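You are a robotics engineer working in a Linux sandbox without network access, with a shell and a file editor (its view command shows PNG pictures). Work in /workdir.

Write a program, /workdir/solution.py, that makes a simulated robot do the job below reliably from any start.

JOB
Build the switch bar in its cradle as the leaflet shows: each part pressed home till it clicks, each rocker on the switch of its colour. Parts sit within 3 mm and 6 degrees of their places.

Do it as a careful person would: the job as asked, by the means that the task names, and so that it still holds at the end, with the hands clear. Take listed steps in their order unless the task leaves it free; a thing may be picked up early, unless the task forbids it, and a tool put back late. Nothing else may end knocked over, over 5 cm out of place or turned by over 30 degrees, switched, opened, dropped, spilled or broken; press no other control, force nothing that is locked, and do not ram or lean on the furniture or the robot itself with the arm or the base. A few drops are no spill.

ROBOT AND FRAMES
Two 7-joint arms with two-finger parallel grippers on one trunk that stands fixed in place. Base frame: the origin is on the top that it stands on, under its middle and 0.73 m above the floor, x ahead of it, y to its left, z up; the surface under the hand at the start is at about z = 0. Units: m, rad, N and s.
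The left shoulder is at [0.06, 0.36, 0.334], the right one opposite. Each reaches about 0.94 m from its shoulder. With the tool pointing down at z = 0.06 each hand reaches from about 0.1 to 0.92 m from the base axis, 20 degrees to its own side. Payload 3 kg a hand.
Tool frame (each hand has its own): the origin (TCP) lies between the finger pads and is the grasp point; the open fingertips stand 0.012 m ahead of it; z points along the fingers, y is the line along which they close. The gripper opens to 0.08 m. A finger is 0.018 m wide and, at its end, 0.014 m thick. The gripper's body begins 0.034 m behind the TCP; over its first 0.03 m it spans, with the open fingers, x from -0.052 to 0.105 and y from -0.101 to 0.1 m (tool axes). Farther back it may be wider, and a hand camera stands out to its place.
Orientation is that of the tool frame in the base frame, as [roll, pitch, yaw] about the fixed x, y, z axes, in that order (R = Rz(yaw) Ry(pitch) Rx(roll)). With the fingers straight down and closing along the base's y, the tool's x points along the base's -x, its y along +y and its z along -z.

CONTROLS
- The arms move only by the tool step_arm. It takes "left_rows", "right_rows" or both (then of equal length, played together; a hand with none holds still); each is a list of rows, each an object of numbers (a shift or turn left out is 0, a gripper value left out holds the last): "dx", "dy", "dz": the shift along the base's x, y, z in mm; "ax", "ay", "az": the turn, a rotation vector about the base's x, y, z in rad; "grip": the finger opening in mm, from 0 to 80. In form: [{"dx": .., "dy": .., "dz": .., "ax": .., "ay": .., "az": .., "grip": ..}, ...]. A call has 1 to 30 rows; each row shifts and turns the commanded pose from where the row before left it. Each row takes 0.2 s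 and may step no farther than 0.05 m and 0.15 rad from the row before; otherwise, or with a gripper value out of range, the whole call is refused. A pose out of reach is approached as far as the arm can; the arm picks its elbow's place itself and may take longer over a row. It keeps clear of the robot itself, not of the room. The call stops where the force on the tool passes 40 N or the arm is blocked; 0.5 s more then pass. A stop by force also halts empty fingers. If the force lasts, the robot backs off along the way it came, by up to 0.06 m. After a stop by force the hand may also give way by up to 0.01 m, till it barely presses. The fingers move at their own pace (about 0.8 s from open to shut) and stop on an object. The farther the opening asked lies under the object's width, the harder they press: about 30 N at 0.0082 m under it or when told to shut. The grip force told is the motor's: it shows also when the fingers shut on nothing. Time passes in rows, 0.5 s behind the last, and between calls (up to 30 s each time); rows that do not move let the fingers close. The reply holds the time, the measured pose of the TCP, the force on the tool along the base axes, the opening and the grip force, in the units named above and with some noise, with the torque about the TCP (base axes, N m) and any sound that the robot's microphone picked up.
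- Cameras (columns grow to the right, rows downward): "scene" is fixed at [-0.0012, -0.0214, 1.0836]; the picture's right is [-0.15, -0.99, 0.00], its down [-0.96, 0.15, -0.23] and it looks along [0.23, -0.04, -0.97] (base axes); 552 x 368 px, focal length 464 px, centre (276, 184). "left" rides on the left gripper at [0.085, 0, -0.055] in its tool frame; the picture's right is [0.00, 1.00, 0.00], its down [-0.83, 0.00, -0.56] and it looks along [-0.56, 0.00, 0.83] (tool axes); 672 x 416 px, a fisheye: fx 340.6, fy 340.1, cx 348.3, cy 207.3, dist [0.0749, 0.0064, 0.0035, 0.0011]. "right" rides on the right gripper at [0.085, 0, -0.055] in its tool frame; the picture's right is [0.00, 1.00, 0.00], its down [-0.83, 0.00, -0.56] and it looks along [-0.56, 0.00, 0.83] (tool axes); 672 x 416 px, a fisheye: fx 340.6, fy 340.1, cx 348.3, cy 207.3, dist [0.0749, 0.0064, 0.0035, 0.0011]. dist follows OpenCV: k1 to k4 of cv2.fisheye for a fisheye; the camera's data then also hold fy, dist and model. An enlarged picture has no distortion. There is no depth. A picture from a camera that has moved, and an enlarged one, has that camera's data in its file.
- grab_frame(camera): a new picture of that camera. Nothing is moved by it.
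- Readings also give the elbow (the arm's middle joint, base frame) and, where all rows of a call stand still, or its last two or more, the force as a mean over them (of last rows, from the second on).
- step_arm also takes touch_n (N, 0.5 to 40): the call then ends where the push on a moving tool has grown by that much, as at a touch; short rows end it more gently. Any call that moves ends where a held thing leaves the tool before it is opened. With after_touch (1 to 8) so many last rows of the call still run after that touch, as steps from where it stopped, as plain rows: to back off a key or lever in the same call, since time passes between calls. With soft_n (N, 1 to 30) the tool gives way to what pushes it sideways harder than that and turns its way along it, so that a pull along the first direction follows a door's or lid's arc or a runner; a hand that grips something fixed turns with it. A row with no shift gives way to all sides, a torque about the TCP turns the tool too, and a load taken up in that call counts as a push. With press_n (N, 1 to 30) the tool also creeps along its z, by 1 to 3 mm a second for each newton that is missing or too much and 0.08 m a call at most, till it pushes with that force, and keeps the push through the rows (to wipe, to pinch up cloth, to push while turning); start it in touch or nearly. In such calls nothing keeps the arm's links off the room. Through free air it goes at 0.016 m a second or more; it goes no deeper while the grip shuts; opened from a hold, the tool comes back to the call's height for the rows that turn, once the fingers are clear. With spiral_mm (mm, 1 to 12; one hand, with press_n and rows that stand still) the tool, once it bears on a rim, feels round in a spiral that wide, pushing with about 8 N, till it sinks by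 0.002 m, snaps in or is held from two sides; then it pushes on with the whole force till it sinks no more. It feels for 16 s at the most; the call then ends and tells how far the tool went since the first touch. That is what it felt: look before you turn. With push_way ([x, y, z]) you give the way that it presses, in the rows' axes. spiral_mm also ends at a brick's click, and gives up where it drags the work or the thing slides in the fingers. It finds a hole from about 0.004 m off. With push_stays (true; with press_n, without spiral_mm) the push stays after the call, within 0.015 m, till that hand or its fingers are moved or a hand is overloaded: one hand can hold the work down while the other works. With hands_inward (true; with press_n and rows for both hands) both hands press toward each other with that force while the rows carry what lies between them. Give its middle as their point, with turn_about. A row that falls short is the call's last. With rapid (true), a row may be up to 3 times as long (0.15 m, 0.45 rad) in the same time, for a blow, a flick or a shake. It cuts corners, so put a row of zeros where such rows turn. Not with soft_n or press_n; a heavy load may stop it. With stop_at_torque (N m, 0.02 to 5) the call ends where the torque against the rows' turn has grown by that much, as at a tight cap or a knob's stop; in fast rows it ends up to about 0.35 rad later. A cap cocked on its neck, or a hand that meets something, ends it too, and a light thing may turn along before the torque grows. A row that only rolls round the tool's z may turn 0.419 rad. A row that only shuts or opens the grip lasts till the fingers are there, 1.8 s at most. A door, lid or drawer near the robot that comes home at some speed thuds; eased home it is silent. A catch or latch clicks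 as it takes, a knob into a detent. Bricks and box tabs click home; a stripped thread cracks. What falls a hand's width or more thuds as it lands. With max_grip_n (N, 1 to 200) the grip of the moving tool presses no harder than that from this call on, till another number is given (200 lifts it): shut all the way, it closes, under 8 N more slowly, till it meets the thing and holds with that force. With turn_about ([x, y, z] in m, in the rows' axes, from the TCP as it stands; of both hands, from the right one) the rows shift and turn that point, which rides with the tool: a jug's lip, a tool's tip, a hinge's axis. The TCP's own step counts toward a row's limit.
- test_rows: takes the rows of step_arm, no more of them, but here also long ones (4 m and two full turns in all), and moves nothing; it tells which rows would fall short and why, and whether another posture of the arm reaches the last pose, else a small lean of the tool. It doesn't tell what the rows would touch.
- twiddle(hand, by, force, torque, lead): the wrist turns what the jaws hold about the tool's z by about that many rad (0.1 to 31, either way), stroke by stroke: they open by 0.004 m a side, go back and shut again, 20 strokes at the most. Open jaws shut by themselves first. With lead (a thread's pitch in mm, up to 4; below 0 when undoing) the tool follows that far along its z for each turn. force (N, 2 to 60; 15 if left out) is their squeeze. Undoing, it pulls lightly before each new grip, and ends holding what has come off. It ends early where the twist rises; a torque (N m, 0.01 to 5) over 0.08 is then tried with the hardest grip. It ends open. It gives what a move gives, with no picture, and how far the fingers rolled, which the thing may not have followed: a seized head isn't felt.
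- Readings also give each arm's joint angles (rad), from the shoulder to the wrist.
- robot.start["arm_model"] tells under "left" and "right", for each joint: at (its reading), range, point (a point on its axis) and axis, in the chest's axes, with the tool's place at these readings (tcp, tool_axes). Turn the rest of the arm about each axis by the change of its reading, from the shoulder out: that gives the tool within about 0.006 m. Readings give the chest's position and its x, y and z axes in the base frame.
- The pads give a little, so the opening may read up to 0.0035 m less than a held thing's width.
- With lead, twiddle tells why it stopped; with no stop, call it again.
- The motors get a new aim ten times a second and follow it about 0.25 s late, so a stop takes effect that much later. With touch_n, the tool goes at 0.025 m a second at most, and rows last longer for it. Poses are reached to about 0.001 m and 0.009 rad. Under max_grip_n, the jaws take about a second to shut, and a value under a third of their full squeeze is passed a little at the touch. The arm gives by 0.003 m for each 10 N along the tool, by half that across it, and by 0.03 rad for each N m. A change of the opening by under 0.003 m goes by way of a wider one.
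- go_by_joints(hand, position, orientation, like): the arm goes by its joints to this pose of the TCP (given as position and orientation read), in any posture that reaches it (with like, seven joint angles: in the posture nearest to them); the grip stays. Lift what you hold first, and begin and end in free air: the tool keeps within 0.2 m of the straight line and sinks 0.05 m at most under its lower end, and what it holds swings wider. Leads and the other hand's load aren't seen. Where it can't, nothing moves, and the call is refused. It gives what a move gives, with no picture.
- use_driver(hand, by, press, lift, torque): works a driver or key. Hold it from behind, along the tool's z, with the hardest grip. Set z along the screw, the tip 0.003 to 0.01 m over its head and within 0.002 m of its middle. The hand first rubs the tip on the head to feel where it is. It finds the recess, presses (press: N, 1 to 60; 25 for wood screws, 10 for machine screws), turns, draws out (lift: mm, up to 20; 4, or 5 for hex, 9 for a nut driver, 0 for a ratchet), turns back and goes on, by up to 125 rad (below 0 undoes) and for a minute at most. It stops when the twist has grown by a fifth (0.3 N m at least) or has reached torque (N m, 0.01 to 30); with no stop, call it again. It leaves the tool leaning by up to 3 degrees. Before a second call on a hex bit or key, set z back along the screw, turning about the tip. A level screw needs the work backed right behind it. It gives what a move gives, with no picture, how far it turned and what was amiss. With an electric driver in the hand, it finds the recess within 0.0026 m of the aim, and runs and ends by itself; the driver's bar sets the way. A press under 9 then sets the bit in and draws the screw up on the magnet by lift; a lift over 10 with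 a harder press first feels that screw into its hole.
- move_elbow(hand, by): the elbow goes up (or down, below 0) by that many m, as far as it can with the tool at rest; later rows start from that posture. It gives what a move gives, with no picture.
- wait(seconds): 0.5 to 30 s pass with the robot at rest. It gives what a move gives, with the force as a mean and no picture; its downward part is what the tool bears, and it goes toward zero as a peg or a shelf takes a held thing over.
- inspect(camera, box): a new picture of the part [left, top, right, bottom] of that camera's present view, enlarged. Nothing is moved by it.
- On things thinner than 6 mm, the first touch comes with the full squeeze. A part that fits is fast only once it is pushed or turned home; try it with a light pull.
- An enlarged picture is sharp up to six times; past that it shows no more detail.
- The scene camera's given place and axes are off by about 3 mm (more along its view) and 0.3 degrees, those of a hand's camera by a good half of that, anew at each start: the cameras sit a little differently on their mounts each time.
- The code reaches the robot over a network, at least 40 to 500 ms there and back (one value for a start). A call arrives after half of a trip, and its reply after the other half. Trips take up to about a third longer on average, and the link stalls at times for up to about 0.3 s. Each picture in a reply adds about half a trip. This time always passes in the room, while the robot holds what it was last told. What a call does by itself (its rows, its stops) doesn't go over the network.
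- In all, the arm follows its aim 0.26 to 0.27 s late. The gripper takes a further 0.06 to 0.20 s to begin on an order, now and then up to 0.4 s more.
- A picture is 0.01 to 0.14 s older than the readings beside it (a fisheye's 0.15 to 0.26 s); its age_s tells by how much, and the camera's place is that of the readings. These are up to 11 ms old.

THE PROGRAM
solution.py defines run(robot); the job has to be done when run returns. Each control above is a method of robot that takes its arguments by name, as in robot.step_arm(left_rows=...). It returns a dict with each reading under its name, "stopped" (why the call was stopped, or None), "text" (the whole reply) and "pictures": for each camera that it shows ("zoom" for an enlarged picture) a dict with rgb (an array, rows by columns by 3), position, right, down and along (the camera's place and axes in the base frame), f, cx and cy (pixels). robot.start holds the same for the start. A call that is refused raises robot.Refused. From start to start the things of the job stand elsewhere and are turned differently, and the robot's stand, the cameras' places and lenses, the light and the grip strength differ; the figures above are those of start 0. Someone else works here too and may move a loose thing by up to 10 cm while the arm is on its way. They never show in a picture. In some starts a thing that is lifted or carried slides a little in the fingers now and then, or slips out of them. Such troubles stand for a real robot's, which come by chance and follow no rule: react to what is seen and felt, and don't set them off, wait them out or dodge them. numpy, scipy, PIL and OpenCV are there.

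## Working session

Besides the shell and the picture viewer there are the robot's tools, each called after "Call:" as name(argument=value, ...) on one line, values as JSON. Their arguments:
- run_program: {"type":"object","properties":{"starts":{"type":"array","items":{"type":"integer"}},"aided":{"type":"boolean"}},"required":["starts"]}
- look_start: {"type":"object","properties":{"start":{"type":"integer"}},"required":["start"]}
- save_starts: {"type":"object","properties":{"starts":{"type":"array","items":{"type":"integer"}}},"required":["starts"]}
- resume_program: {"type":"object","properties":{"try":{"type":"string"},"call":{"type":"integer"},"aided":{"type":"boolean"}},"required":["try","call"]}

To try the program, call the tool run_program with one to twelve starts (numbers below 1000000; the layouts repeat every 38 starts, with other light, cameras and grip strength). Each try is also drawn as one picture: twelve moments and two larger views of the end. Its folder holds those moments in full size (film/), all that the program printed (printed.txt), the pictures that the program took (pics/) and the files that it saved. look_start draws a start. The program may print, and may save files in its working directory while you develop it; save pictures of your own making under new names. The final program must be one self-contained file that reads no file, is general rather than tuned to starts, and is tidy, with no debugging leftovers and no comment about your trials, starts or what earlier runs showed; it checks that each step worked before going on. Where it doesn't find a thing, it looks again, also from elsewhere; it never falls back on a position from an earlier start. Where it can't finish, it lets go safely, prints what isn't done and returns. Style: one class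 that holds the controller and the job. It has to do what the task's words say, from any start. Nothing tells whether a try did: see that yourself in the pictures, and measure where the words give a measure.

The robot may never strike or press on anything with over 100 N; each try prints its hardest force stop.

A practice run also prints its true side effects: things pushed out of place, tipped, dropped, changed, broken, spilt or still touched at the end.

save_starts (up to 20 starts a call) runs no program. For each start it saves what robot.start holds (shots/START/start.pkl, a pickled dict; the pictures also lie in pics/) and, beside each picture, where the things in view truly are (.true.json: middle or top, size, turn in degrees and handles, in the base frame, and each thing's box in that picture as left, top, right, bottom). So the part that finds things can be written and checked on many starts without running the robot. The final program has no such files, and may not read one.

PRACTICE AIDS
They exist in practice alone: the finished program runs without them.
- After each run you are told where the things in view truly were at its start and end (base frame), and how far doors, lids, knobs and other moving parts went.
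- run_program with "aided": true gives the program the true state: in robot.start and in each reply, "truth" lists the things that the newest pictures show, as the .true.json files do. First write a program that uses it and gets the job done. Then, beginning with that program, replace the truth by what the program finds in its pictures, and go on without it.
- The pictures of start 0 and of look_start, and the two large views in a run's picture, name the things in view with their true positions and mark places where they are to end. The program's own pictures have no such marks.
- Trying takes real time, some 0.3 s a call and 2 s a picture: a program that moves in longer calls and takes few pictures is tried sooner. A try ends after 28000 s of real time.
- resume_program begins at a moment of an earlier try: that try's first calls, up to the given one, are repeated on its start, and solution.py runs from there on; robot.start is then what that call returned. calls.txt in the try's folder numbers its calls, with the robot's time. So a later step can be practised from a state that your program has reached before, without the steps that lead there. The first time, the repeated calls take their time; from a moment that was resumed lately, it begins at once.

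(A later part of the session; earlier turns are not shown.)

```bash
cd /workdir; wc -l src/*; cat src/h_job.py
```

```text
   59 src/a_head.py
   89 src/b_shapes.py
  103 src/c_parts.py
  187 src/d_fit.py
  252 src/e_colour.py
   47 src/f_map.py
  273 src/g_plan.py
  601 src/h_job.py
    4 src/i_run.py
 1615 total


# ---------------------------------------------------------------- the controller and the job

FLANGE = -110 * Z
PICTURE_SIZE, LENS_CENTRE = np.array([672, 416]), np.array([348, 207])
PARKING = {"left": frame(330, 600, 360, 0.7) @ DOWN, "right": frame(330, -600, 360, -0.7) @ DOWN}
OVERVIEWS = {"right": ((410, -360), (170, -360), (130, -80), (410, -50)), "left": ((410, 240), (150, 200))}
OTHER_OVERVIEWS = {"right": ((320, -500), (290, -210)), "left": ((290, 80), (340, 400))}
HOVER = {False: 45, True: 80}
PLAY = [0.6, 0.6, 0, 0, 0, 0.006]
ALOFT, ENTRY, HOPELESS, SEATED = 340, 14, 160, 0.42
FIRM_PRESSES, RESTING_FORCE, ARM_STIFFNESS = (13, 19, 25), 4 * Z, np.array([4, 4, 2.5])


class SwitchBarBuilder:
    """Finds the parts with the hand cameras and fits them into the cradle in the order of the leaflet."""

    def __init__(self, robot):
        self.robot = robot
        self.tool, self.force, self.width, self.squeeze, self.joints, self.elbow = {}, {}, {}, {}, {}, {}
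        self.mount, self.cast = dict.fromkeys(FEET, MOUNT), {}
        self.cradle, self.rest, self.parts = cradle_part(), rest_part(), leaflet_parts()
        self.bar, self.working = None, None
        self.clutter = np.full(MAP_CELLS, LEAFLET_HEIGHT, np.float32)
        self.clicked = False
        self.note(robot.wait(seconds=0.5))
        self.aim, self.arrivals = dict(self.tool), dict.fromkeys(FEET, 1)

    # ------------------------------------------------------------ moving

    def note(self, reply):
        for hand in FEET:
            self.tool[hand] = frame(*np.multiply(reply[hand + "_position"], 1000))
            self.tool[hand][:3, :3] = Rotation.from_euler("xyz", reply[hand + "_orientation"]).as_matrix()
            self.width[hand], self.elbow[hand] = reply[hand + "_width"] * 1000, reply[hand + "_elbow"][2] * 1000
            self.force[hand], self.squeeze[hand] = reply[hand + "_wrist_force"], reply[hand + "_finger_force"]
            self.joints[hand] = reply[hand + "_joint angles"]
        for sound in re.findall("snap|click|pop", " ".join(re.findall("heard:.*", reply["text"]))):
            self.clicked = sound != "pop"
        return reply

    def send(self, hand, rows, **options):
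        """Plays the rows; tells whether they all ran as asked."""
        for first in range(0, len(rows), 30):
            reply = self.note(self.robot.step_arm(**{hand + "_rows": rows[first:first + 30]}, **options))
            cut_short = reply["stopped"] or "out of reach" in reply["text"]
            if cut_short or "press_n" in options:
                self.aim[hand], self.arrivals[hand] = self.tool[hand], 1
            if cut_short:
                return False
        return True

    def rows_through(self, hand, poses, step):
        rows = []
        for start, end in zip([self.aim[hand], *poses], poses):
            shift, rotation = end[:3, 3] - start[:3, 3], rotation_between(start, end)
            count = int(max(np.linalg.norm(shift), 340 * np.linalg.norm(rotation)) / step) + 1
            rows += [dict(zip(("dx", "dy", "dz", "ax", "ay", "az"), (np.r_[shift, rotation] / count).tolist()))] * count
        return rows

    def follow(self, hand, poses, step, grip=None, **options):
        """Goes through the poses. The arm lands a little beside its aim, so the aim is averaged over arrivals."""
        rows = self.rows_through(hand, poses, step) + [{}]
        if grip is not None:
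            rows[0] = dict(rows[0], grip=float(grip))
        if not self.send(hand, rows, **options):
            return False
        self.arrivals[hand] += 1
        share, aim, reached = max(1 / self.arrivals[hand], 0.15), poses[-1], self.tool[hand]
        wrist = apply(aim, FLANGE)
        self.aim[hand] = (frame(*share * (apply(reached, FLANGE) - wrist))
                          @ turn(share * rotation_between(aim, reached), wrist) @ aim)
        return True

    def lower(self, hand, target, height, beyond, step, force):
        """Goes to a height above the target, then straight down until it is there or feels the force."""
        if not self.follow(hand, [frame(z=height) @ target], 5, touch_n=5):
            return False
        slant = (self.tool[hand] - self.aim[hand])[:3, :3] @ FLANGE
        target = frame(*slant) @ target
        target[:3, :3] = self.aim[hand][:3, :3]
        heights = [height - 1, -beyond] if beyond else [height - 1, 4, 2.5, 1.5, 0.7, 0]
        return self.follow(hand, [frame(z=z) @ target for z in heights], step, touch_n=force)

    def set_grip(self, hand, opening):
        return self.send(hand, [{"grip": float(opening)}, {}])

    def open_resting(self, hand, opening):
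        """Eases a push till the hand only rests on the thing, and opens so: a catch gives way to a slight pull."""
        ease = (self.force[hand] - RESTING_FORCE) / ARM_STIFFNESS
        self.send(hand, [dict(zip(("dx", "dy", "dz"), ease.tolist())), {}, {}])
        self.send(hand, [{"dz": -0.1}, {"grip": float(opening)}, {}])
        self.aim[hand], self.arrivals[hand] = self.tool[hand], 1

    def things(self, but=None):
        return [thing for thing in (self.cradle, self.rest, *self.parts) if thing.pose is not None and thing is not but]

    def known(self, but=None):
        return [(thing.body, thing.pose) for thing in self.things(but)]

    def heights(self, but=None):
        return np.maximum(self.clutter, height_map(self.known(but)))

    def maps(self, but):
        """The heights of all the other things, with a narrow, a middling and a wide margin round them."""
        heights = self.heights(but)
        return [grown(heights, margin) for margin in (1, 3, 8)]

    def headroom(self, but=None):
        """The surface that a travelling hand stays over."""
        return grown(np.maximum(self.heights(but), LOOSE_HEIGHT), 4) + 10

    def verdict(self, hand, poses):
        """What the robot says about going through the poses."""
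        try:
            return self.robot.test_rows(**{hand + "_rows": self.rows_through(hand, poses, np.inf)})["text"]
        except self.robot.Refused:
            return ""

    def in_reach(self, hand, poses):
        return "every row is in reach" in self.verdict(hand, poses)

    def work_free(self, hand):
        """Lifts a cramped arm a little, with such a shift and turn as its joints allow; tells whether it found one."""
        start = self.aim[hand]
        away = np.r_[unit(min(start[:2, 3] - POSTS, key=np.linalg.norm)), 0]
        for lean, twist, out in itertools.product((0, 0.2, -0.2), (0, 0.5, -0.5), (40, 0, -30)):
            pose = frame(*out * away + 45 * Z) @ turn(twist * Z + lean * np.cross(Z, away), start[:3, 3]) @ start
            if self.in_reach(hand, [pose]):
                self.follow(hand, [pose], 8, touch_n=8)
                return True
        return False

    def change_posture(self, hand, poses):
        """Rises as high as the arm lets it, then goes by the joints to the first of the poses that it can."""
        self.raise_elbow(hand)
        for _ in range(5):
            for height in (ALOFT, 250, 170):
                top = frame(z=height - self.aim[hand][2, 3]) @ self.aim[hand]
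                if height > self.aim[hand][2, 3] + 10 and self.in_reach(hand, [top]):
                    self.follow(hand, [top], 35)
            if self.tool[hand][2, 3] > 150 or not self.work_free(hand):
                break
        for pose in poses if self.tool[hand][2, 3] > 100 else ():
            with contextlib.suppress(self.robot.Refused):
                reply = self.note(self.robot.go_by_joints(
                    hand=hand, position=(pose[:3, 3] / 1000).tolist(), like=easiest_posture(hand, pose).joints,
                    orientation=Rotation.from_matrix(pose[:3, :3]).as_euler("xyz").tolist()))
                self.aim[hand], self.arrivals[hand] = self.tool[hand], 1
                return not reply["stopped"]
        return False

    def raise_elbow(self, hand):
        """The elbow stays as low as an awkward pose has left it, unless it is brought up again."""
        sag = easiest_posture(hand, self.tool[hand]).elbow - self.elbow[hand]
        if sag > 20:
            with contextlib.suppress(self.robot.Refused):
                self.note(self.robot.move_elbow(hand=hand, by=sag / 1000))
                self.aim[hand], self.arrivals[hand] = self.tool[hand], 1

    def route(self, hand, goal, points, headroom, then):
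        """Poses to the goal that are in reach: on the direct way, or else wide round the arms' feet and the mast."""
        start = self.aim[hand]
        for stops in ([start, goal], [start, backed_off(start), backed_off(goal), goal]):
            legs = [way(hand, a, b, points, headroom) for a, b in zip(stops, stops[1:])]
            poses = [pose for leg in legs for pose in leg[:-1:2]] + legs[-1][-1:]
            if self.in_reach(hand, [*thinned(poses), *then]):
                return poses
        return None

    def travel(self, hand, goal, load=None, grip=None, then=()):
        """Goes over everything to the goal, or to as far above it as it takes to stay clear, in a posture from which
        the poses that come then are in reach."""
        points, headroom = hand_points(round(grip or self.width[hand])), self.headroom(load)
        if load:
            points = np.vstack([points, apply(load.grip, lattice(load.body))])
        else:
            self.raise_elbow(hand)
        ends = arm_terms(hand, goal), arm_terms(hand, self.aim[hand]), np.zeros(6)
        aloft = [arm_pose(hand, [400, np.clip(a[1], -0.8, 0.8), ALOFT, np.clip(b[3], -2, 2), 0, 0])
                 for b in ends for a in ends]
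        fresh_starts = [[], aloft, [frame(z=max(0, 120 - goal[2, 3])) @ goal]]
        wound_up = abs(self.joints[hand][2]) > 1.7 or abs(self.joints[hand][4]) > 1.9
        if wound_up and not load and np.linalg.norm((goal - self.aim[hand])[:3, 3]) > 60:
            fresh_starts[:2] = aloft, []
        for starts in fresh_starts:
            if starts and not self.change_posture(hand, starts):
                continue
            poses = self.route(hand, goal, points, headroom, then)
            if poses:
                arrived = self.follow(hand, poses, 35 if load else 48, grip)
                if arrived and not load:
                    self.raise_elbow(hand)
                return arrived
        return False

    def park(self, hand):
        parked = np.linalg.norm((self.tool[hand] - PARKING[hand])[:3, 3]) < 20
        return parked or self.travel(hand, PARKING[hand]) or self.travel(hand, PARKING[hand])

    def call_on(self, hand):
        """Parks the other hand; tells whether it is out of the way."""
        self.working = hand
        return self.park("left" if hand == "right" else "right")

    # ------------------------------------------------------------ looking

    def look(self, hand, points=None, half=166):
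        """An enlarged picture from the hand's camera that takes in the points, or else the middle of its view."""
        tool, middle = self.tool[hand], LENS_CENTRE
        if points is not None:
            seen = apply(inverse(tool @ self.mount[hand]), points)
            angle = np.arctan2(np.hypot(*seen[:, :2].T), seen[:, 2])[:, None]
            pixels = (LENS_CENTRE + unit(seen[:, :2]) * 340 * angle * (1 + 0.075 * angle ** 2)).clip(0, PICTURE_SIZE)
            middle, half = (pixels.min(0) + pixels.max(0)) / 2, int(np.clip(np.ptp(pixels, axis=0).max() / 2, 56, 200))
        middle = np.clip(middle.astype(int), half, PICTURE_SIZE - half)
        zoom = self.robot.inspect(camera=hand, box=np.r_[middle - half, middle + half].tolist())["pictures"]["zoom"]
        view = Record(hand=hand, rgb=zoom["rgb"], tool=tool, camera=tool @ self.mount[hand], focal=zoom["f"],
                      centre=np.array([zoom["cx"], zoom["cy"]]) - 0.5, width=self.width[hand],
                      gripper=gripper(self.width[hand], 0.8),
                      log=np.log(cv2.GaussianBlur(zoom["rgb"].astype(np.float32), (0, 0), 0.7) + 8))
        view.free = unhidden(view)
        return view

    def look_at(self, hand, thing, pose, margin):
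        return self.look(hand, apply(pose, solid(*(thing.size / 2 + (margin, margin, 0))).hulls[0] + thing.middle))

    def overview(self, places):
        """Pictures straight down on these places, from high up."""
        views = []
        for hand, spots in places.items():
            self.call_on(hand)
            taken = []
            for x, y in spots:
                self.travel(hand, frame(x + 30, y, 420) @ turn(0.5 * Y) @ DOWN @ frame(*-MOUNT[:3, 3]), grip=80)
                taken.append(self.look(hand))
            if hand not in self.cast:
                self.cast[hand] = colour_cast(taken)
            for view in taken:
                view.maps = colour_maps(view, self.cast[hand])
            views += taken
        return views

    def calibrate(self, hand):
        """Finds how the camera sits on the hand, and just where the cradle is, from views from all sides."""
        self.call_on(hand)
        views, (x, y, _) = [], self.cradle.pose[:3, 3]
        bearing = np.arctan2(y - FEET[hand][1], x - FEET[hand][0]) + EASY_TWIST[hand]
        for twist, side, leaning in ((-2.0, 55, True), (-0.7, -45, False), (0.5, -55, True), (1.8, 45, False)):
            poses = [frame(x, y, 0, bearing + twist + extra) @ frame(45 - 30 * lean, aside, 100 + 45 * lean)
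                     @ turn(0.25 * lean * Y) @ DOWN
                     for extra in (0, -0.3, 0.3) for lean in (leaning, not leaning) for aside in (side, -side)]
            self.travel(hand, min(poses, key=lambda pose: max(2, strain(hand, pose))))
            views.append(self.look_at(hand, self.cradle, self.cradle.pose, 10))
        correction, pose, left = camera_correction(views, self.cradle.body, self.cradle.pose)
        if left < 0.25:
            self.mount[hand], self.cradle.pose = self.mount[hand] @ correction, pose
        return left < 0.25

    def identify(self, views):
        """Shares out the places in the views among the parts, in the way that suits them best all together."""
        places, matches = [], {}
        for row, thing in enumerate(self.parts):
            lie, most = frame(z=REST_HEIGHT if thing.kind in ON_REST else 0), 14 if thing.kind == "module" else 6
            for score, pose in sightings(views, thing, [lie], most):
                middle = apply(pose, thing.middle)
                column = [np.linalg.norm(place - middle) < 12 for place in places + [middle]].index(True)
                places += [middle] * (column == len(places))
                matches.setdefault((row, column), (score, pose))
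        scores = np.zeros((len(self.parts), len(places)))
        for cell, (score, _) in matches.items():
            scores[cell] = max(0, score - 0.35)
< truncated lines 285-330 >
...or)
        return score, pose

    def find(self, thing, near):
        """Looks for the thing near a place, then farther and farther off, and then takes fainter likenesses too."""
        def doubted(match):
            middle = apply(match[1], thing.middle)
            if any(np.linalg.norm(middle - place) < 10 for place in taken):
                return 0.0
            return match[0] * (0.4 if heights_under(self.clutter, middle) > 5 else 1)

        thing.pose, tried, matches = None, [], []
        taken = [apply(other.pose, other.middle) for other in self.things() if not other.long]
        spots = [(hand, spot) for places in (OVERVIEWS, OTHER_OVERVIEWS) for hand in places for spot in places[hand]]
        for count, (hand, spot) in enumerate(sorted(spots, key=lambda pair: np.linalg.norm(pair[1] - near[:2])), 1):
            view = without(self.overview({hand: [spot]})[0], thing, self.things())
            suspects = [match for match in sightings([view], thing, resting_lies(thing), 8) if doubted(match) > 0.02
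                        and all(np.linalg.norm(apply(match[1], thing.middle) - point) > 20 for point in tried)]
            if suspects and doubted(max(suspects, key=doubted)) > 0.15 / count:
                tried.append(apply(max(suspects, key=doubted)[1], thing.middle))
                matches += [match for match in [self.examine(thing, tried[-1])] if match[0]]
            if matches and doubted(max(matches, key=doubted)) > 0.35 / count:
                thing.likeness, thing.pose = max(matches, key=doubted)
                if heights_under(self.clutter, apply(thing.pose, thing.middle)) > 5:
                    self.clutter[grown(height_map([(thing.body, thing.pose)]), 10) > 0] = 0
                return True
        return False

    def look_closely(self, hand, thing):
        """Corrects the thing's pose from the hand above it; tells whether it is there."""
        view, before = self.close_view(self.look_at(hand, thing, thing.pose, 14), thing), thing.pose
        score, pose = settle(view, thing, before)
        if upright(before) or score < thing.likeness / 2:
            score, pose = max((score, pose), sighting(view, thing, [before], apply(before, thing.middle), 12),
                              key=lambda match: match[0])
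        if score < min(0.3, thing.likeness / 3):
            return False
        if thing.period == 0 and abs(pose[2, 2]) > 0.99:
            pose = frame(*(pose - before)[:3, 3]) @ before
        thing.pose = min(twins(thing, pose), key=lambda twin: np.linalg.norm(rotation_between(before, twin)))
        return True

    def look_in_hand(self, hand, thing):
        points = apply(thing.grip, solid(*(thing.size / 2 + 5)).hulls[0] + thing.middle).clip(-60, 85)
        return self.look(hand, apply(self.tool[hand], points))

    def seen_in_seat(self, hand, thing):
        """Tells whether the thing shows in its seat; if so, finds where the bar lies within the cradle's play."""
        view = self.look_at(hand, self.parts[0], self.bar @ frame(z=25), 5)
        built = [other for other in self.parts if other.home or other is thing]
        body = join(*[moved(other.body, other.seat) for other in built])
        bar, _ = refine([view], body, self.bar, PLAY, [(self.cradle.body, self.cradle.pose)])
        _, agreement = refine([view], thing.body, bar @ thing.seat, PLAY, self.known(thing))
        if agreement > SEATED:
            self.bar = bar
            for other in built:
                other.pose = bar @ other.seat
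        return agreement > SEATED

    def look_again(self, hand, thing):
        """Checks the seat from other sides; forgets where the thing is if it doesn't show there."""
        for tool in vantage_points(hand, apply(thing.pose, thing.middle), self.headroom())[1]:
            if self.travel(hand, tool) and self.seen_in_seat(hand, thing):
                return True
        thing.pose = None
        return False

    # ------------------------------------------------------------ planning

    def options(self, thing, maps, failures):
        """The ways to bring the thing into its seat, or else to a clearing to take it anew from there; best first."""
        waiting = []
        for grasp in sorted(grasps(thing, thing.pose), key=lambda grasp: grasp.cost):
            waiting.sort(key=lambda option: option.total)
            while waiting and waiting[0].total < grasp.cost:
                yield waiting.pop(0)
            crowded = grasp.cost + crowding(maps, grasp.opening, grasp.tool)
            for hand in FEET if crowded < HOPELESS else ():
                taking = crowded + strain(hand, grasp.tool) + (0 if hand == self.working else 1.5)
                taking += sum(repetition(failed, hand, grasp.tool) for failed in failures)
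                choices = [(taking + DETOUR * (grasp.fitting + thing.moves / 2), None)]
                for goal in twins(thing, self.bar @ thing.seat) if grasp.fitting else ():
                    tool = goal @ inverse(grasp.grip)
                    choices.append((taking + strain(hand, tool) + 6 * max(0, overlap(maps[1], HAND_BODY, tool)), goal))
                total, goal = min(choices, key=lambda choice: choice[0])
                if total < HOPELESS:
                    waiting.append(Record(**vars(grasp), hand=hand, goal=goal, seats=goal is not None, total=total))
        yield from sorted(waiting, key=lambda option: option.total)

    def plan(self, thing, failures):
        """The best of the options that the arm has a posture for."""
        maps, refused, hindered = self.maps(thing), [], set()
        for option in self.options(thing, maps, failures):
            hand, tool = option.hand, option.tool
            if hand in hindered or any(hand == other.hand and np.allclose(tool, other.tool) for other in refused):
                continue
            if not self.call_on(hand):
                hindered.add(hand)
                continue
            if (strain(hand, tool) < 12 or "no clear posture" not in self.verdict(hand, [tool])
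                    or self.route(hand, tool, hand_points(option.opening), maps[2], [tool])):
                if not option.seats:
                    option.goal = clearing(thing, option, hand, maps)
                return option
            refused.append(option)
            if len(refused) > 80:
                break
        return None

    # ------------------------------------------------------------ handling

    def holds(self, plan):
        return abs(self.width[plan.hand] + 0.7 - plan.width) < min(2.2, plan.width / 2)

    def is_empty(self, hand):
        return self.width[hand] < 1

    def rise(self, hand, height):
        return self.follow(hand, [frame(z=z) @ self.aim[hand] for z in (2, 5, 10, 17, height)], 12)

    def take(self, plan, shift):
        """Goes down to the planned grasp, shifted, and grips; tells whether it has the thing."""
        hand, tool = plan.hand, shift @ plan.tool
        down = self.lower(hand, tool, 30, 0, 3, 4)
        if not down and (self.tool[hand] - tool)[2, 3] < 2:
            down = self.follow(hand, [frame(z=1.5) @ self.aim[hand]], 3)
        if down:
            self.set_grip(hand, 0)
            if self.holds(plan):
                return True
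            self.set_grip(hand, plan.opening)
        self.rise(hand, 45)
        return False

    def learn_grip(self, thing, plan):
        """Measures how the thing sits in the fingers while it still lies where it was taken. Tells whether its
        edges across the fingers show where they should, as they don't if it was moved just before."""
        tool, middle = self.tool[plan.hand], apply(thing.pose, thing.middle)
        squeezed = tool @ plan.grip
        shift = plan.level[:3, 1] * (plan.level[:3, 1] @ (apply(squeezed, thing.middle) - middle))
        pose = frame(*shift) @ turn(Z * rotation_between(thing.pose, squeezed)[2], middle) @ thing.pose
        thing.grip = inverse(tool) @ pose
        view = self.look_in_hand(plan.hand, thing)
        pose, agreement = refine([view], crosswise(thing.body, thing.grip), pose, [0.7, 0.7, 0, 0, 0, 0])
        pose, _ = refine([view], thing.body, pose, [0.7, 0.7, 0, 0, 0, 0.006 if thing.period else 0])
        thing.grip = inverse(tool) @ pose
        thing.look = refine([in_hand(view)], thing.body, thing.grip, HELD)[0]
        return agreement > 0.3

    def check_grip(self, hand, thing):
        """Follows what the thing has slid in the fingers."""
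        look = held_pose(self.look_in_hand(hand, thing), thing.body, thing.look)
        thing.grip, thing.look = look @ inverse(thing.look) @ thing.grip, look

    def press_home(self, thing, plan):
        """Lowers the thing into its seat till it clicks; tells whether it is home and free of the fingers."""
        hand = plan.hand
        for attempt in range(3):
            self.check_grip(hand, thing)
            target = plan.goal @ inverse(thing.grip)
            self.clicked = False
            self.lower(hand, target, ENTRY + 2, 8, 1.3, thing.handling.force)
            if attempt and not self.clicked and not self.is_down(thing, plan):
                self.send(hand, [{}] * 3, press_n=thing.handling.force, spiral_mm=3, push_way=[0, 0, -1])
            if self.make_fast(thing, plan):
                return True
            self.follow(hand, [frame(z=ENTRY + 12) @ target], 4)
            if not self.holds(plan):
                break
        return False

    def is_down(self, thing, plan):
        return apply(self.tool[plan.hand] @ thing.grip, thing.middle)[2] - apply(plan.goal, thing.middle)[2] < 2.5

    def make_fast(self, thing, plan):
        """Presses the thing firmly and opens the fingers; takes hold and presses harder if it pops off its catch."""
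        for force in FIRM_PRESSES:
            if not self.clicked and not self.is_down(thing, plan):
                break
            self.send(plan.hand, [{}] * 4, press_n=force, push_way=[0, 0, -1])
            self.clicked |= thing.kind == "box"
            if self.clicked:
                self.open_resting(plan.hand, plan.width + thing.handling.play)
                if self.clicked:
                    return True
                self.set_grip(plan.hand, 0)
                thing.grip = inverse(self.tool[plan.hand]) @ plan.goal
        return False

    def let_go(self, plan):
        self.set_grip(plan.hand, plan.opening)
        self.rise(plan.hand, 45)

    def set_down(self, thing, plan, places):
        """Sets the held thing down on the first of the places that it gets to, or else straight under the hand."""
        hand, thing.pose = plan.hand, None
        for place in places:
            tool = place @ inverse(thing.grip)
            if self.is_empty(hand) or self.travel(hand, frame(z=ENTRY + 12) @ tool, thing, then=[tool]):
                break
        if not self.is_empty(hand):
            height = apply(self.tool[hand] @ thing.grip, thing.corners)[:, 2].min()
            self.lower(hand, frame(z=-height) @ self.aim[hand], min(height, 15), 3, 2, 3)
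            pose, thing.moves = self.tool[hand] @ thing.grip, thing.moves + 1
            standing = upright(plan.pose) and apart(thing, pose, levelled(thing, pose, 0)) < 3
            if standing and self.holds(plan) and not plan.seats:
                thing.pose, thing.likeness = levelled(thing, pose, 0), 1.0
        self.let_go(plan)

    def pick(self, thing, plan, failures):
        """Takes hold of the thing, if it still lies as it was seen; tells whether it has it."""
        hand, planned = plan.hand, thing.pose if thing.period else plan.pose
        thing.pose = planned
        if not self.travel(hand, frame(z=HOVER[thing.long]) @ plan.tool, grip=plan.opening, then=[plan.tool]):
            failures.append(plan)
            return False
        if not self.look_closely(hand, thing):
            thing.pose = None
            return False
        if np.abs(apply(thing.pose, thing.corners) - apply(planned, thing.corners)).max() > 4:
            return False
        if self.take(plan, thing.pose @ inverse(planned)):
            if not plan.seats:
                thing.grip = plan.grip
                return True
            if self.learn_grip(thing, plan) or sum(repetition(failed, hand, plan.tool) > 0 for failed in failures) > 1:
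                return True
            self.let_go(plan)
            thing.pose = None
        failures.append(plan)
        return False

    def deliver(self, thing, plan):
        """Carries the held thing to its goal; tells whether that is its seat and it is home there."""
        hand, origin, target = plan.hand, self.tool[plan.hand] @ thing.grip, plan.goal @ inverse(thing.grip)
        self.rise(hand, 24)
        if plan.seats and self.holds(plan):
            arrived = self.travel(hand, frame(z=ENTRY + 12) @ target, thing, then=[target])
            if arrived and self.holds(plan) and self.press_home(thing, plan):
                thing.pose = plan.goal
                self.rise(hand, 45)
                self.follow(hand, [frame(z=30) @ self.aim[hand]], 12, grip=80)
                return self.clicked and (self.seen_in_seat(hand, thing) or self.look_again(hand, thing))
        if plan.seats and not self.is_empty(hand):
            plan.goal = clearing(thing, plan, hand, self.maps(thing))
        self.set_down(thing, plan, [plan.goal, origin])
        return False

    def fit(self, thing):
        """Brings one part home, wherever it gets to on the way; tells whether it did."""
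        failures, last_seen = [], self.bar[:3, 3]
        for _ in range(20):
            if thing.moves > 6 or thing.pose is None and not self.find(thing, last_seen):
                break
            last_seen, plan = thing.pose[:3, 3], self.plan(thing, failures)
            if plan is None:
                break
            if self.pick(thing, plan, failures):
                thing.home, last_seen = self.deliver(thing, plan), self.tool[plan.hand][:3, 3]
                if thing.home:
                    break
        return thing.home

    def unload(self, hand):
        """Lowers what the hand may still hold till it rests on something, and lets it go."""
        if self.squeeze[hand] > 5 and not self.is_empty(hand):
            self.follow(hand, [frame(z=-self.aim[hand][2, 3]) @ self.aim[hand]], 3, touch_n=3)
            self.set_grip(hand, min(80, self.width[hand] + 8))
            self.rise(hand, 45)

    def build(self):
        try:
            if self.survey():
                all(self.fit(thing) for thing in self.parts)
            else:
                print("The cradle wasn't found.")
        except self.robot.Refused as refusal:
            print("The robot refused a call:", refusal)
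        for hand in FEET:
            self.unload(hand)
            self.park(hand)
        missing = [thing.name for thing in self.parts if not thing.home]
        print("Not fitted: " + ", ".join(missing) if missing else "The switch bar is built.")
```

```bash
cd /workdir; sed -n 283,332p src/h_job.py; ls runs | tail -20; grep -v "head pan" runs/052_start87/log.txt | grep -v "^   test" | tail -120 | head -100
```

```text
            found = sightings(views, self.cradle, [frame()], 4)
            if found and found[0][0] > 0.4:
                break
        else:
            return False
        self.cradle.pose = min(twins(self.cradle, found[0][1]), key=lambda pose: pose[1, 0])
        self.clutter = clutter_map(views, self.known())
        if not all(self.calibrate(hand) or self.calibrate(hand) for hand in ("left", "right")):
            return False
        self.bar = self.cradle.pose
        views = [from_camera(view, view.tool @ self.mount[view.hand]) for view in views]
        self.identify(views)
        frames = [thing.pose[:2, 3] for thing in self.things() if thing.kind in ON_REST]
        if len(frames) == 2:
            self.rest.pose = frame(*np.mean(frames, 0), 0, np.arctan2(*(frames[1] - frames[0])[::-1]))
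        self.clutter = clutter_map(views, self.known())
        return True

    def close_view(self, view, thing):
        view.maps = colour_maps(view, self.cast[view.hand])
        return without(view, thing, self.things(thing))

    def examine(self, thing, point):
        """Looks at a point from four sides. Gives how surely the thing lies there, and its pose."""
        headroom, reach, views = self.headroom(), np.linalg.norm(thing.size) / 2 + 12, []
        tours = {hand: vantage_points(hand, point, headroom) for hand in FEET}
        hand = min(FEET, key=lambda side: tours[side][0])
        for tool in tours[hand][1] if self.call_on(hand) else ():
            if self.travel(hand, tool, grip=80):
                views.append(self.close_view(self.look(hand, point + solid(reach, reach, 15).hulls[0]), thing))
        if len(views) < 2:
            return 0.0, None
        near = [(body, pose) for body, pose in self.known() if np.linalg.norm(pose[:2, 3] - point[:2]) < 240]
        score, pose = locate(views, thing, point, near)
        for floor in (0, REST_HEIGHT) if thing.long else (0,):
            if apart(thing, pose, levelled(thing, pose, floor)) < 3:
                pose = levelled(thing, pose, floor)
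        return score, pose

    def find(self, thing, near):
        """Looks for the thing near a place, then farther and farther off, and then takes fainter likenesses too."""
        def doubted(match):
            middle = apply(match[1], thing.middle)
            if any(np.linalg.norm(middle - place) < 10 for place in taken):
                return 0.0
            return match[0] * (0.4 if heights_under(self.clutter, middle) > 5 else 1)

        thing.pose, tried, matches = None, [], []
        taken = [apply(other.pose, other.middle) for other in self.things() if not other.long]
        spots = [(hand, spot) for places in (OVERVIEWS, OTHER_OVERVIEWS) for hand in places for spot in places[hand]]
047_start79
048_start78
049_start0
049_start1
049_start2
049_start3
050_start79
051_start79
052_start86
052_start87
052_start88
052_start89
052_start90
052_start91
052_start92
052_start93
052_start94
052_start95
052_start96
052_start97
== first outlet t 457.2
 plan t=457.2 right seats=True cost 1 strain 0 pitch -8 roll 0 w36 open 48 at [330.6  -3.6   0. ] tests 0 cpu 0
 hover v48 True [-0.6 -1.3  0.   0.   0.   0. ]
 take True w 35.2 [-0.3  0.6  0.2  0.  -0.   0.1]
 grip v49 [ 0.3 -0.  -0.2 -0.   0.  -0. ] bias [-0.4  0.  -0.3  0.2  2.6 -0. ] agree 0.91
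 slid v50 [ 0.3  0.   0.2  0.  -1.9 -0. ] w 35.2
    {'touch_n': 5} 6 True [ 0.1  0.5 15.4 -0.2 -0.2 -0.3] F [-0.9, -0.6, 0.0] 
    {'touch_n': 16} 20 False [ 0.1 -0.6  0.1 -0.1 -0.2 -0.3] F [-0.2, -0.4, 2.1] click
    {'press_n': 13} 4 True [ 0.2 -0.4 -0.  -0.1 -0.4 -0.3] F [-1.0, -1.5, 12.9] click
    open [-0.4 -1.  -0.9] F [-0.3, 0.2, -0.8] w 45.8
 home True
 bar v51 [0.82, -0.35, -0.05] 0.95
== second outlet t 489.6
 plan t=489.6 right seats=True cost 1 strain 0 pitch 8 roll 0 w36 open 48 at [129.7  93.6   0. ] tests 0 cpu 0
 hover v52 True [ 0.9  1.1  0.   0.   0.  -0. ]
 take True w 35.4 [ 1.  -0.   0.9 -0.2 -0.1 -0. ]
 grip v53 [-1.2  0.3 -0.9  0.2  0.1  0. ] bias [ 0.  -0.1 -0.7  0.1  3.2 -0. ] agree 0.98
 slid v54 [ 0.4 -0.  -0.1 -0.  -0.5  0. ] w 35.4
    {'touch_n': 5} 5 True [-1.   0.5 16.6 -0.2 -0.   0.2] F [-0.3, 0.1, -0.7] 
    {'touch_n': 16} 20 False [-1.2  0.3  0.4 -0.2 -0.   0.2] F [0.5, -1.4, 1.0] click
    {'press_n': 13} 4 True [-1.3  0.5  0.2 -0.2 -0.1  0.2] F [-2.4, -5.5, 11.1] click
    open [-0.6 -1.7 -0.9] F [-0.7, -0.1, -0.8] w 45.9
 home True
 bar v55 [0.07, 0.01, 0.05] 0.93
== face plate t 528.9
 plan t=528.9 right seats=True cost 4 strain 0 pitch 0 roll 0 w58 open 80 at [ 438.7 -120.1   10. ] tests 0 cpu 0
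 hover v56 True [ 0.  -1.4  0.   0.   0.   0. ]
 take True w 57.3 [-1.2 -0.2  0.8 -0.1 -0.1  0.2]
 grip v57 [ 0.4 -1.1 -0.6  0.1  0.1 -0.3] bias [ 0.2 -0.1 -0.6  0.5  0.2 -0.1] agree 0.81
 slid v58 [ 0.1  0.   0.   0.3 -0.1  0. ] w 57.3
    {'touch_n': 5} 6 True [ 0.  -0.6 15.1 -0.3 -0.1  0.1] F [0.1, 0.9, -0.5] 
    {'touch_n': 16} 20 False [-0.2  0.9 -0.  -0.3 -0.1 -0.1] F [-0.4, -0.6, 1.3] click
    {'press_n': 13} 4 True [ 0.   0.9 -0.1 -0.3 -0.1 -0.1] F [-0.1, -2.1, 11.6] click
    open [-1.2 -0.6 -2. ] F [0.1, 0.2, 0.5] w 68.1
 home True
 bar v59 [0.02, 0.04, 0.04] 0.77
== lens t 563.6
 plan t=563.6 right seats=True cost 0 strain 0 pitch 0 roll 0 w16 open 28 at [ 459.3 -246.8    0. ] tests 0 cpu 0
 hover v60 True [ 1.4 -0.   0.   0.   0.   0. ]
 take True w 14.8 [-0.7 -1.2  0.8 -0.2  0.1  0. ]
 grip v61 [ 0.5  0.  -0.8  0.2 -0.1 -0. ] bias [ 0.2  0.  -0.2 -0.  -0.1 -0. ] agree 0.98
 slid v62 [-0.1  0.   0.1  0.   0.6  0. ] w 14.8
    {'touch_n': 5} 3 True [-1.2 -0.1 17.  -0.   0.  -0.1] F [0.0, -0.1, -0.6] 
    {'touch_n': 7} 20 False [ 0.2 -0.9  0.1  0.1  0.1 -0.1] F [0.2, -0.5, 0.6] click
    {'press_n': 13} 4 True [ 0.6 -1.1 -0.2 -0.   0.  -0.2] F [-1.1, -2.1, 12.4] click
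    open [-0.3 -0.8 -0.6] F [0.2, 0.1, 4.5] w 25.6
 home True
 bar v63 [0.29, 0.11, -0.2] 0.93
== red rocker t 598.8
 plan t=598.8 right seats=False cost 21 strain 1 pitch 0 roll 0 w19 open 37 at [179.8 -47.4   0. ] tests 0 cpu 2
  ## EVENT reloc
 hover v64 True [ 0.1 -1.5  0.   0.   0.   0.4]
 take True w 18.4 [-0.8 -0.8  0.2 -0.2  0.1  0.1]
 plan t=627.9 right seats=True cost 0 strain 0 pitch 0 roll 0 w28 open 40 at [199.7 180.9   0. ] tests 0 cpu 0
 hover v65 True [0.5 3.1 0.  0.  0.  0.6]
 take True w 27.0 [ 0.2 -0.3  1.2  0.1  0.1  0. ]
 grip v66 [-0.2 -0.  -1.2 -0.1 -0.1 -0. ] bias [ 0.8  0.  -0.8  0.   1.4  0. ] agree 0.99
 slid v67 [-0.   0.   0.   0.  -0.1 -0. ] w 27.0
    {'touch_n': 5} 5 True [ 0.7 -0.8 16.2 -0.  -0.1  0.1] F [0.3, 0.5, 1.3] 
    {'touch_n': 7} 20 False [ 0.1  0.5 -0.  -0.  -0.2  0.1] F [0.3, 0.4, 1.7] click
    {'press_n': 13} 4 True [ 0.1  0.3 -0.2 -0.1 -0.2  0.1] F [-0.6, -1.2, 11.1] click
  ## EVENT POP
    open [-0.7 -2.1 -0.9] F [0.1, -0.3, 0.4] w 37.9
    {'press_n': 19} 4 True [ 0.6 -0.5 -2.1  0.  -0.1 -0.1] F [-2.1, -5.2, 18.2] 
    {'press_n': 25} 4 True [ 1.  -0.7 -2.3  0.  -0.2 -0.2] F [-3.0, -5.0, 26.1] 
 home False
  ## EVENT nothome
   elbow 614 -> 634 (639) 2s [-0.377, -0.642, -0.309, 2.576, -0.192, 1.19, 0.143]
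   elbow 569 -> 602 (606) 2s [0.801, 0.367, 0.44, 2.356, -0.065, 0.337, -0.826]
   elbow 555 -> 572 (579) 2s [0.901, 0.501, 0.4, 2.033, -0.204, 0.826, -2.772]
 examine v72 [202.2 168.1   5.5] 0.30 [198.9 176.9  43.3] tilt 0
   elbow 530 -> 586 (592) 2s [0.785, 0.457, 0.492, 2.189, -0.07, 0.513, -1.326]
 examine v77 [187.7 197.5   5.5] 0.20 [198.3 188.8  43.5] tilt 90
  ## EVENT tilt90
 find v77 True [196.1 179.8  96.8] [198.9 176.9  37.8  -0.    0.    1.5]
   truth {'name': 'red rocker', 'centre': [0.2, 0.181, 0.048], 'size': [0.019, 0.028, 0.011], 'yaw': -179.0, 'tilt': 0, 'foot_top_z': [0.042, 0.053]}
 plan t=796.0 right seats=True cost 0 strain 0 pitch 0 roll 0 w28 open 40 at [198.9 176.9  37.8] tests 0 cpu 0
 hover v78 True [  0.3  11.2   0.    0.   -0.  -89.9]
 plan t=816.0 right seats=True cost 0 strain 0 pitch 0 roll -0 w28 open 40 at [198.9 188.1  37.8] tests 0 cpu 0
 hover v79 True [ 3.2  0.3  0.   0.   0.  88.9]
 plan t=822.2 right seats=True cost 0 strain 0 pitch 0 roll -0 w28 open 40 at [199.4 184.9  37.8] tests 0 cpu 0
 hover v80 True [ -0.2   3.3  -0.   -0.    0.  -89.1]
 plan t=828.4 right seats=True cost 0 strain 0 pitch 0 roll 0 w28 open 40 at [199.2 188.1  37.8] tests 0 cpu 0
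 hover v81 True [ 3.9 -0.1  0.  -0.  -0.  89.2]
 plan t=834.5 right seats=True cost 0 strain 0 pitch 0 roll 0 w28 open 40 at [199.2 184.3  37.8] tests 0 cpu 0
 hover v82 True [ -0.1   4.    0.    0.   -0.  -89.3]
 plan t=840.6 right seats=True cost 0 strain 0 pitch 0 roll -0 w28 open 40 at [199.  188.3  37.8] tests 0 cpu 0
 hover v83 True [ 4.2  0.1 -0.   0.   0.  89.5]
 plan t=846.6 right seats=True cost 0 strain 0 pitch 0 roll -0 w28 open 40 at [199.2 184.1  37.8] tests 0 cpu 0
 hover v84 True [ 0.9 -3.3  0.  -0.  -0.  -0.1]
 take False w 39.7 [  0.4  -1.2 -46.2  -0.1   0.2   0.1]
  ## EVENT miss
 plan t=865.9 right seats=True cost 8 strain 0 pitch 0 roll 0 w28 open 40 at [200.2 180.8  37.8] tests 0 cpu 0
 hover v85 True [ 3.6  0.8  0.  -0.  -0.  -0.1]
 take False w 40.1 [  0.1  -0.9 -46.2  -0.   -0.1  -0.1]
  ## EVENT miss
 plan t=887.7 right seats=True cost 17 strain 0 pitch 16 roll 0 w28 open 40 at [203.7 181.7  37.8] tests 0 cpu 1
 hover v86 True [-1.5 -0.2  0.   0.   0.   0.7]
 take False w 39.9 [ 11.6   1.5 -42.9   0.2  -0.   -0.1]
  ## EVENT miss
```

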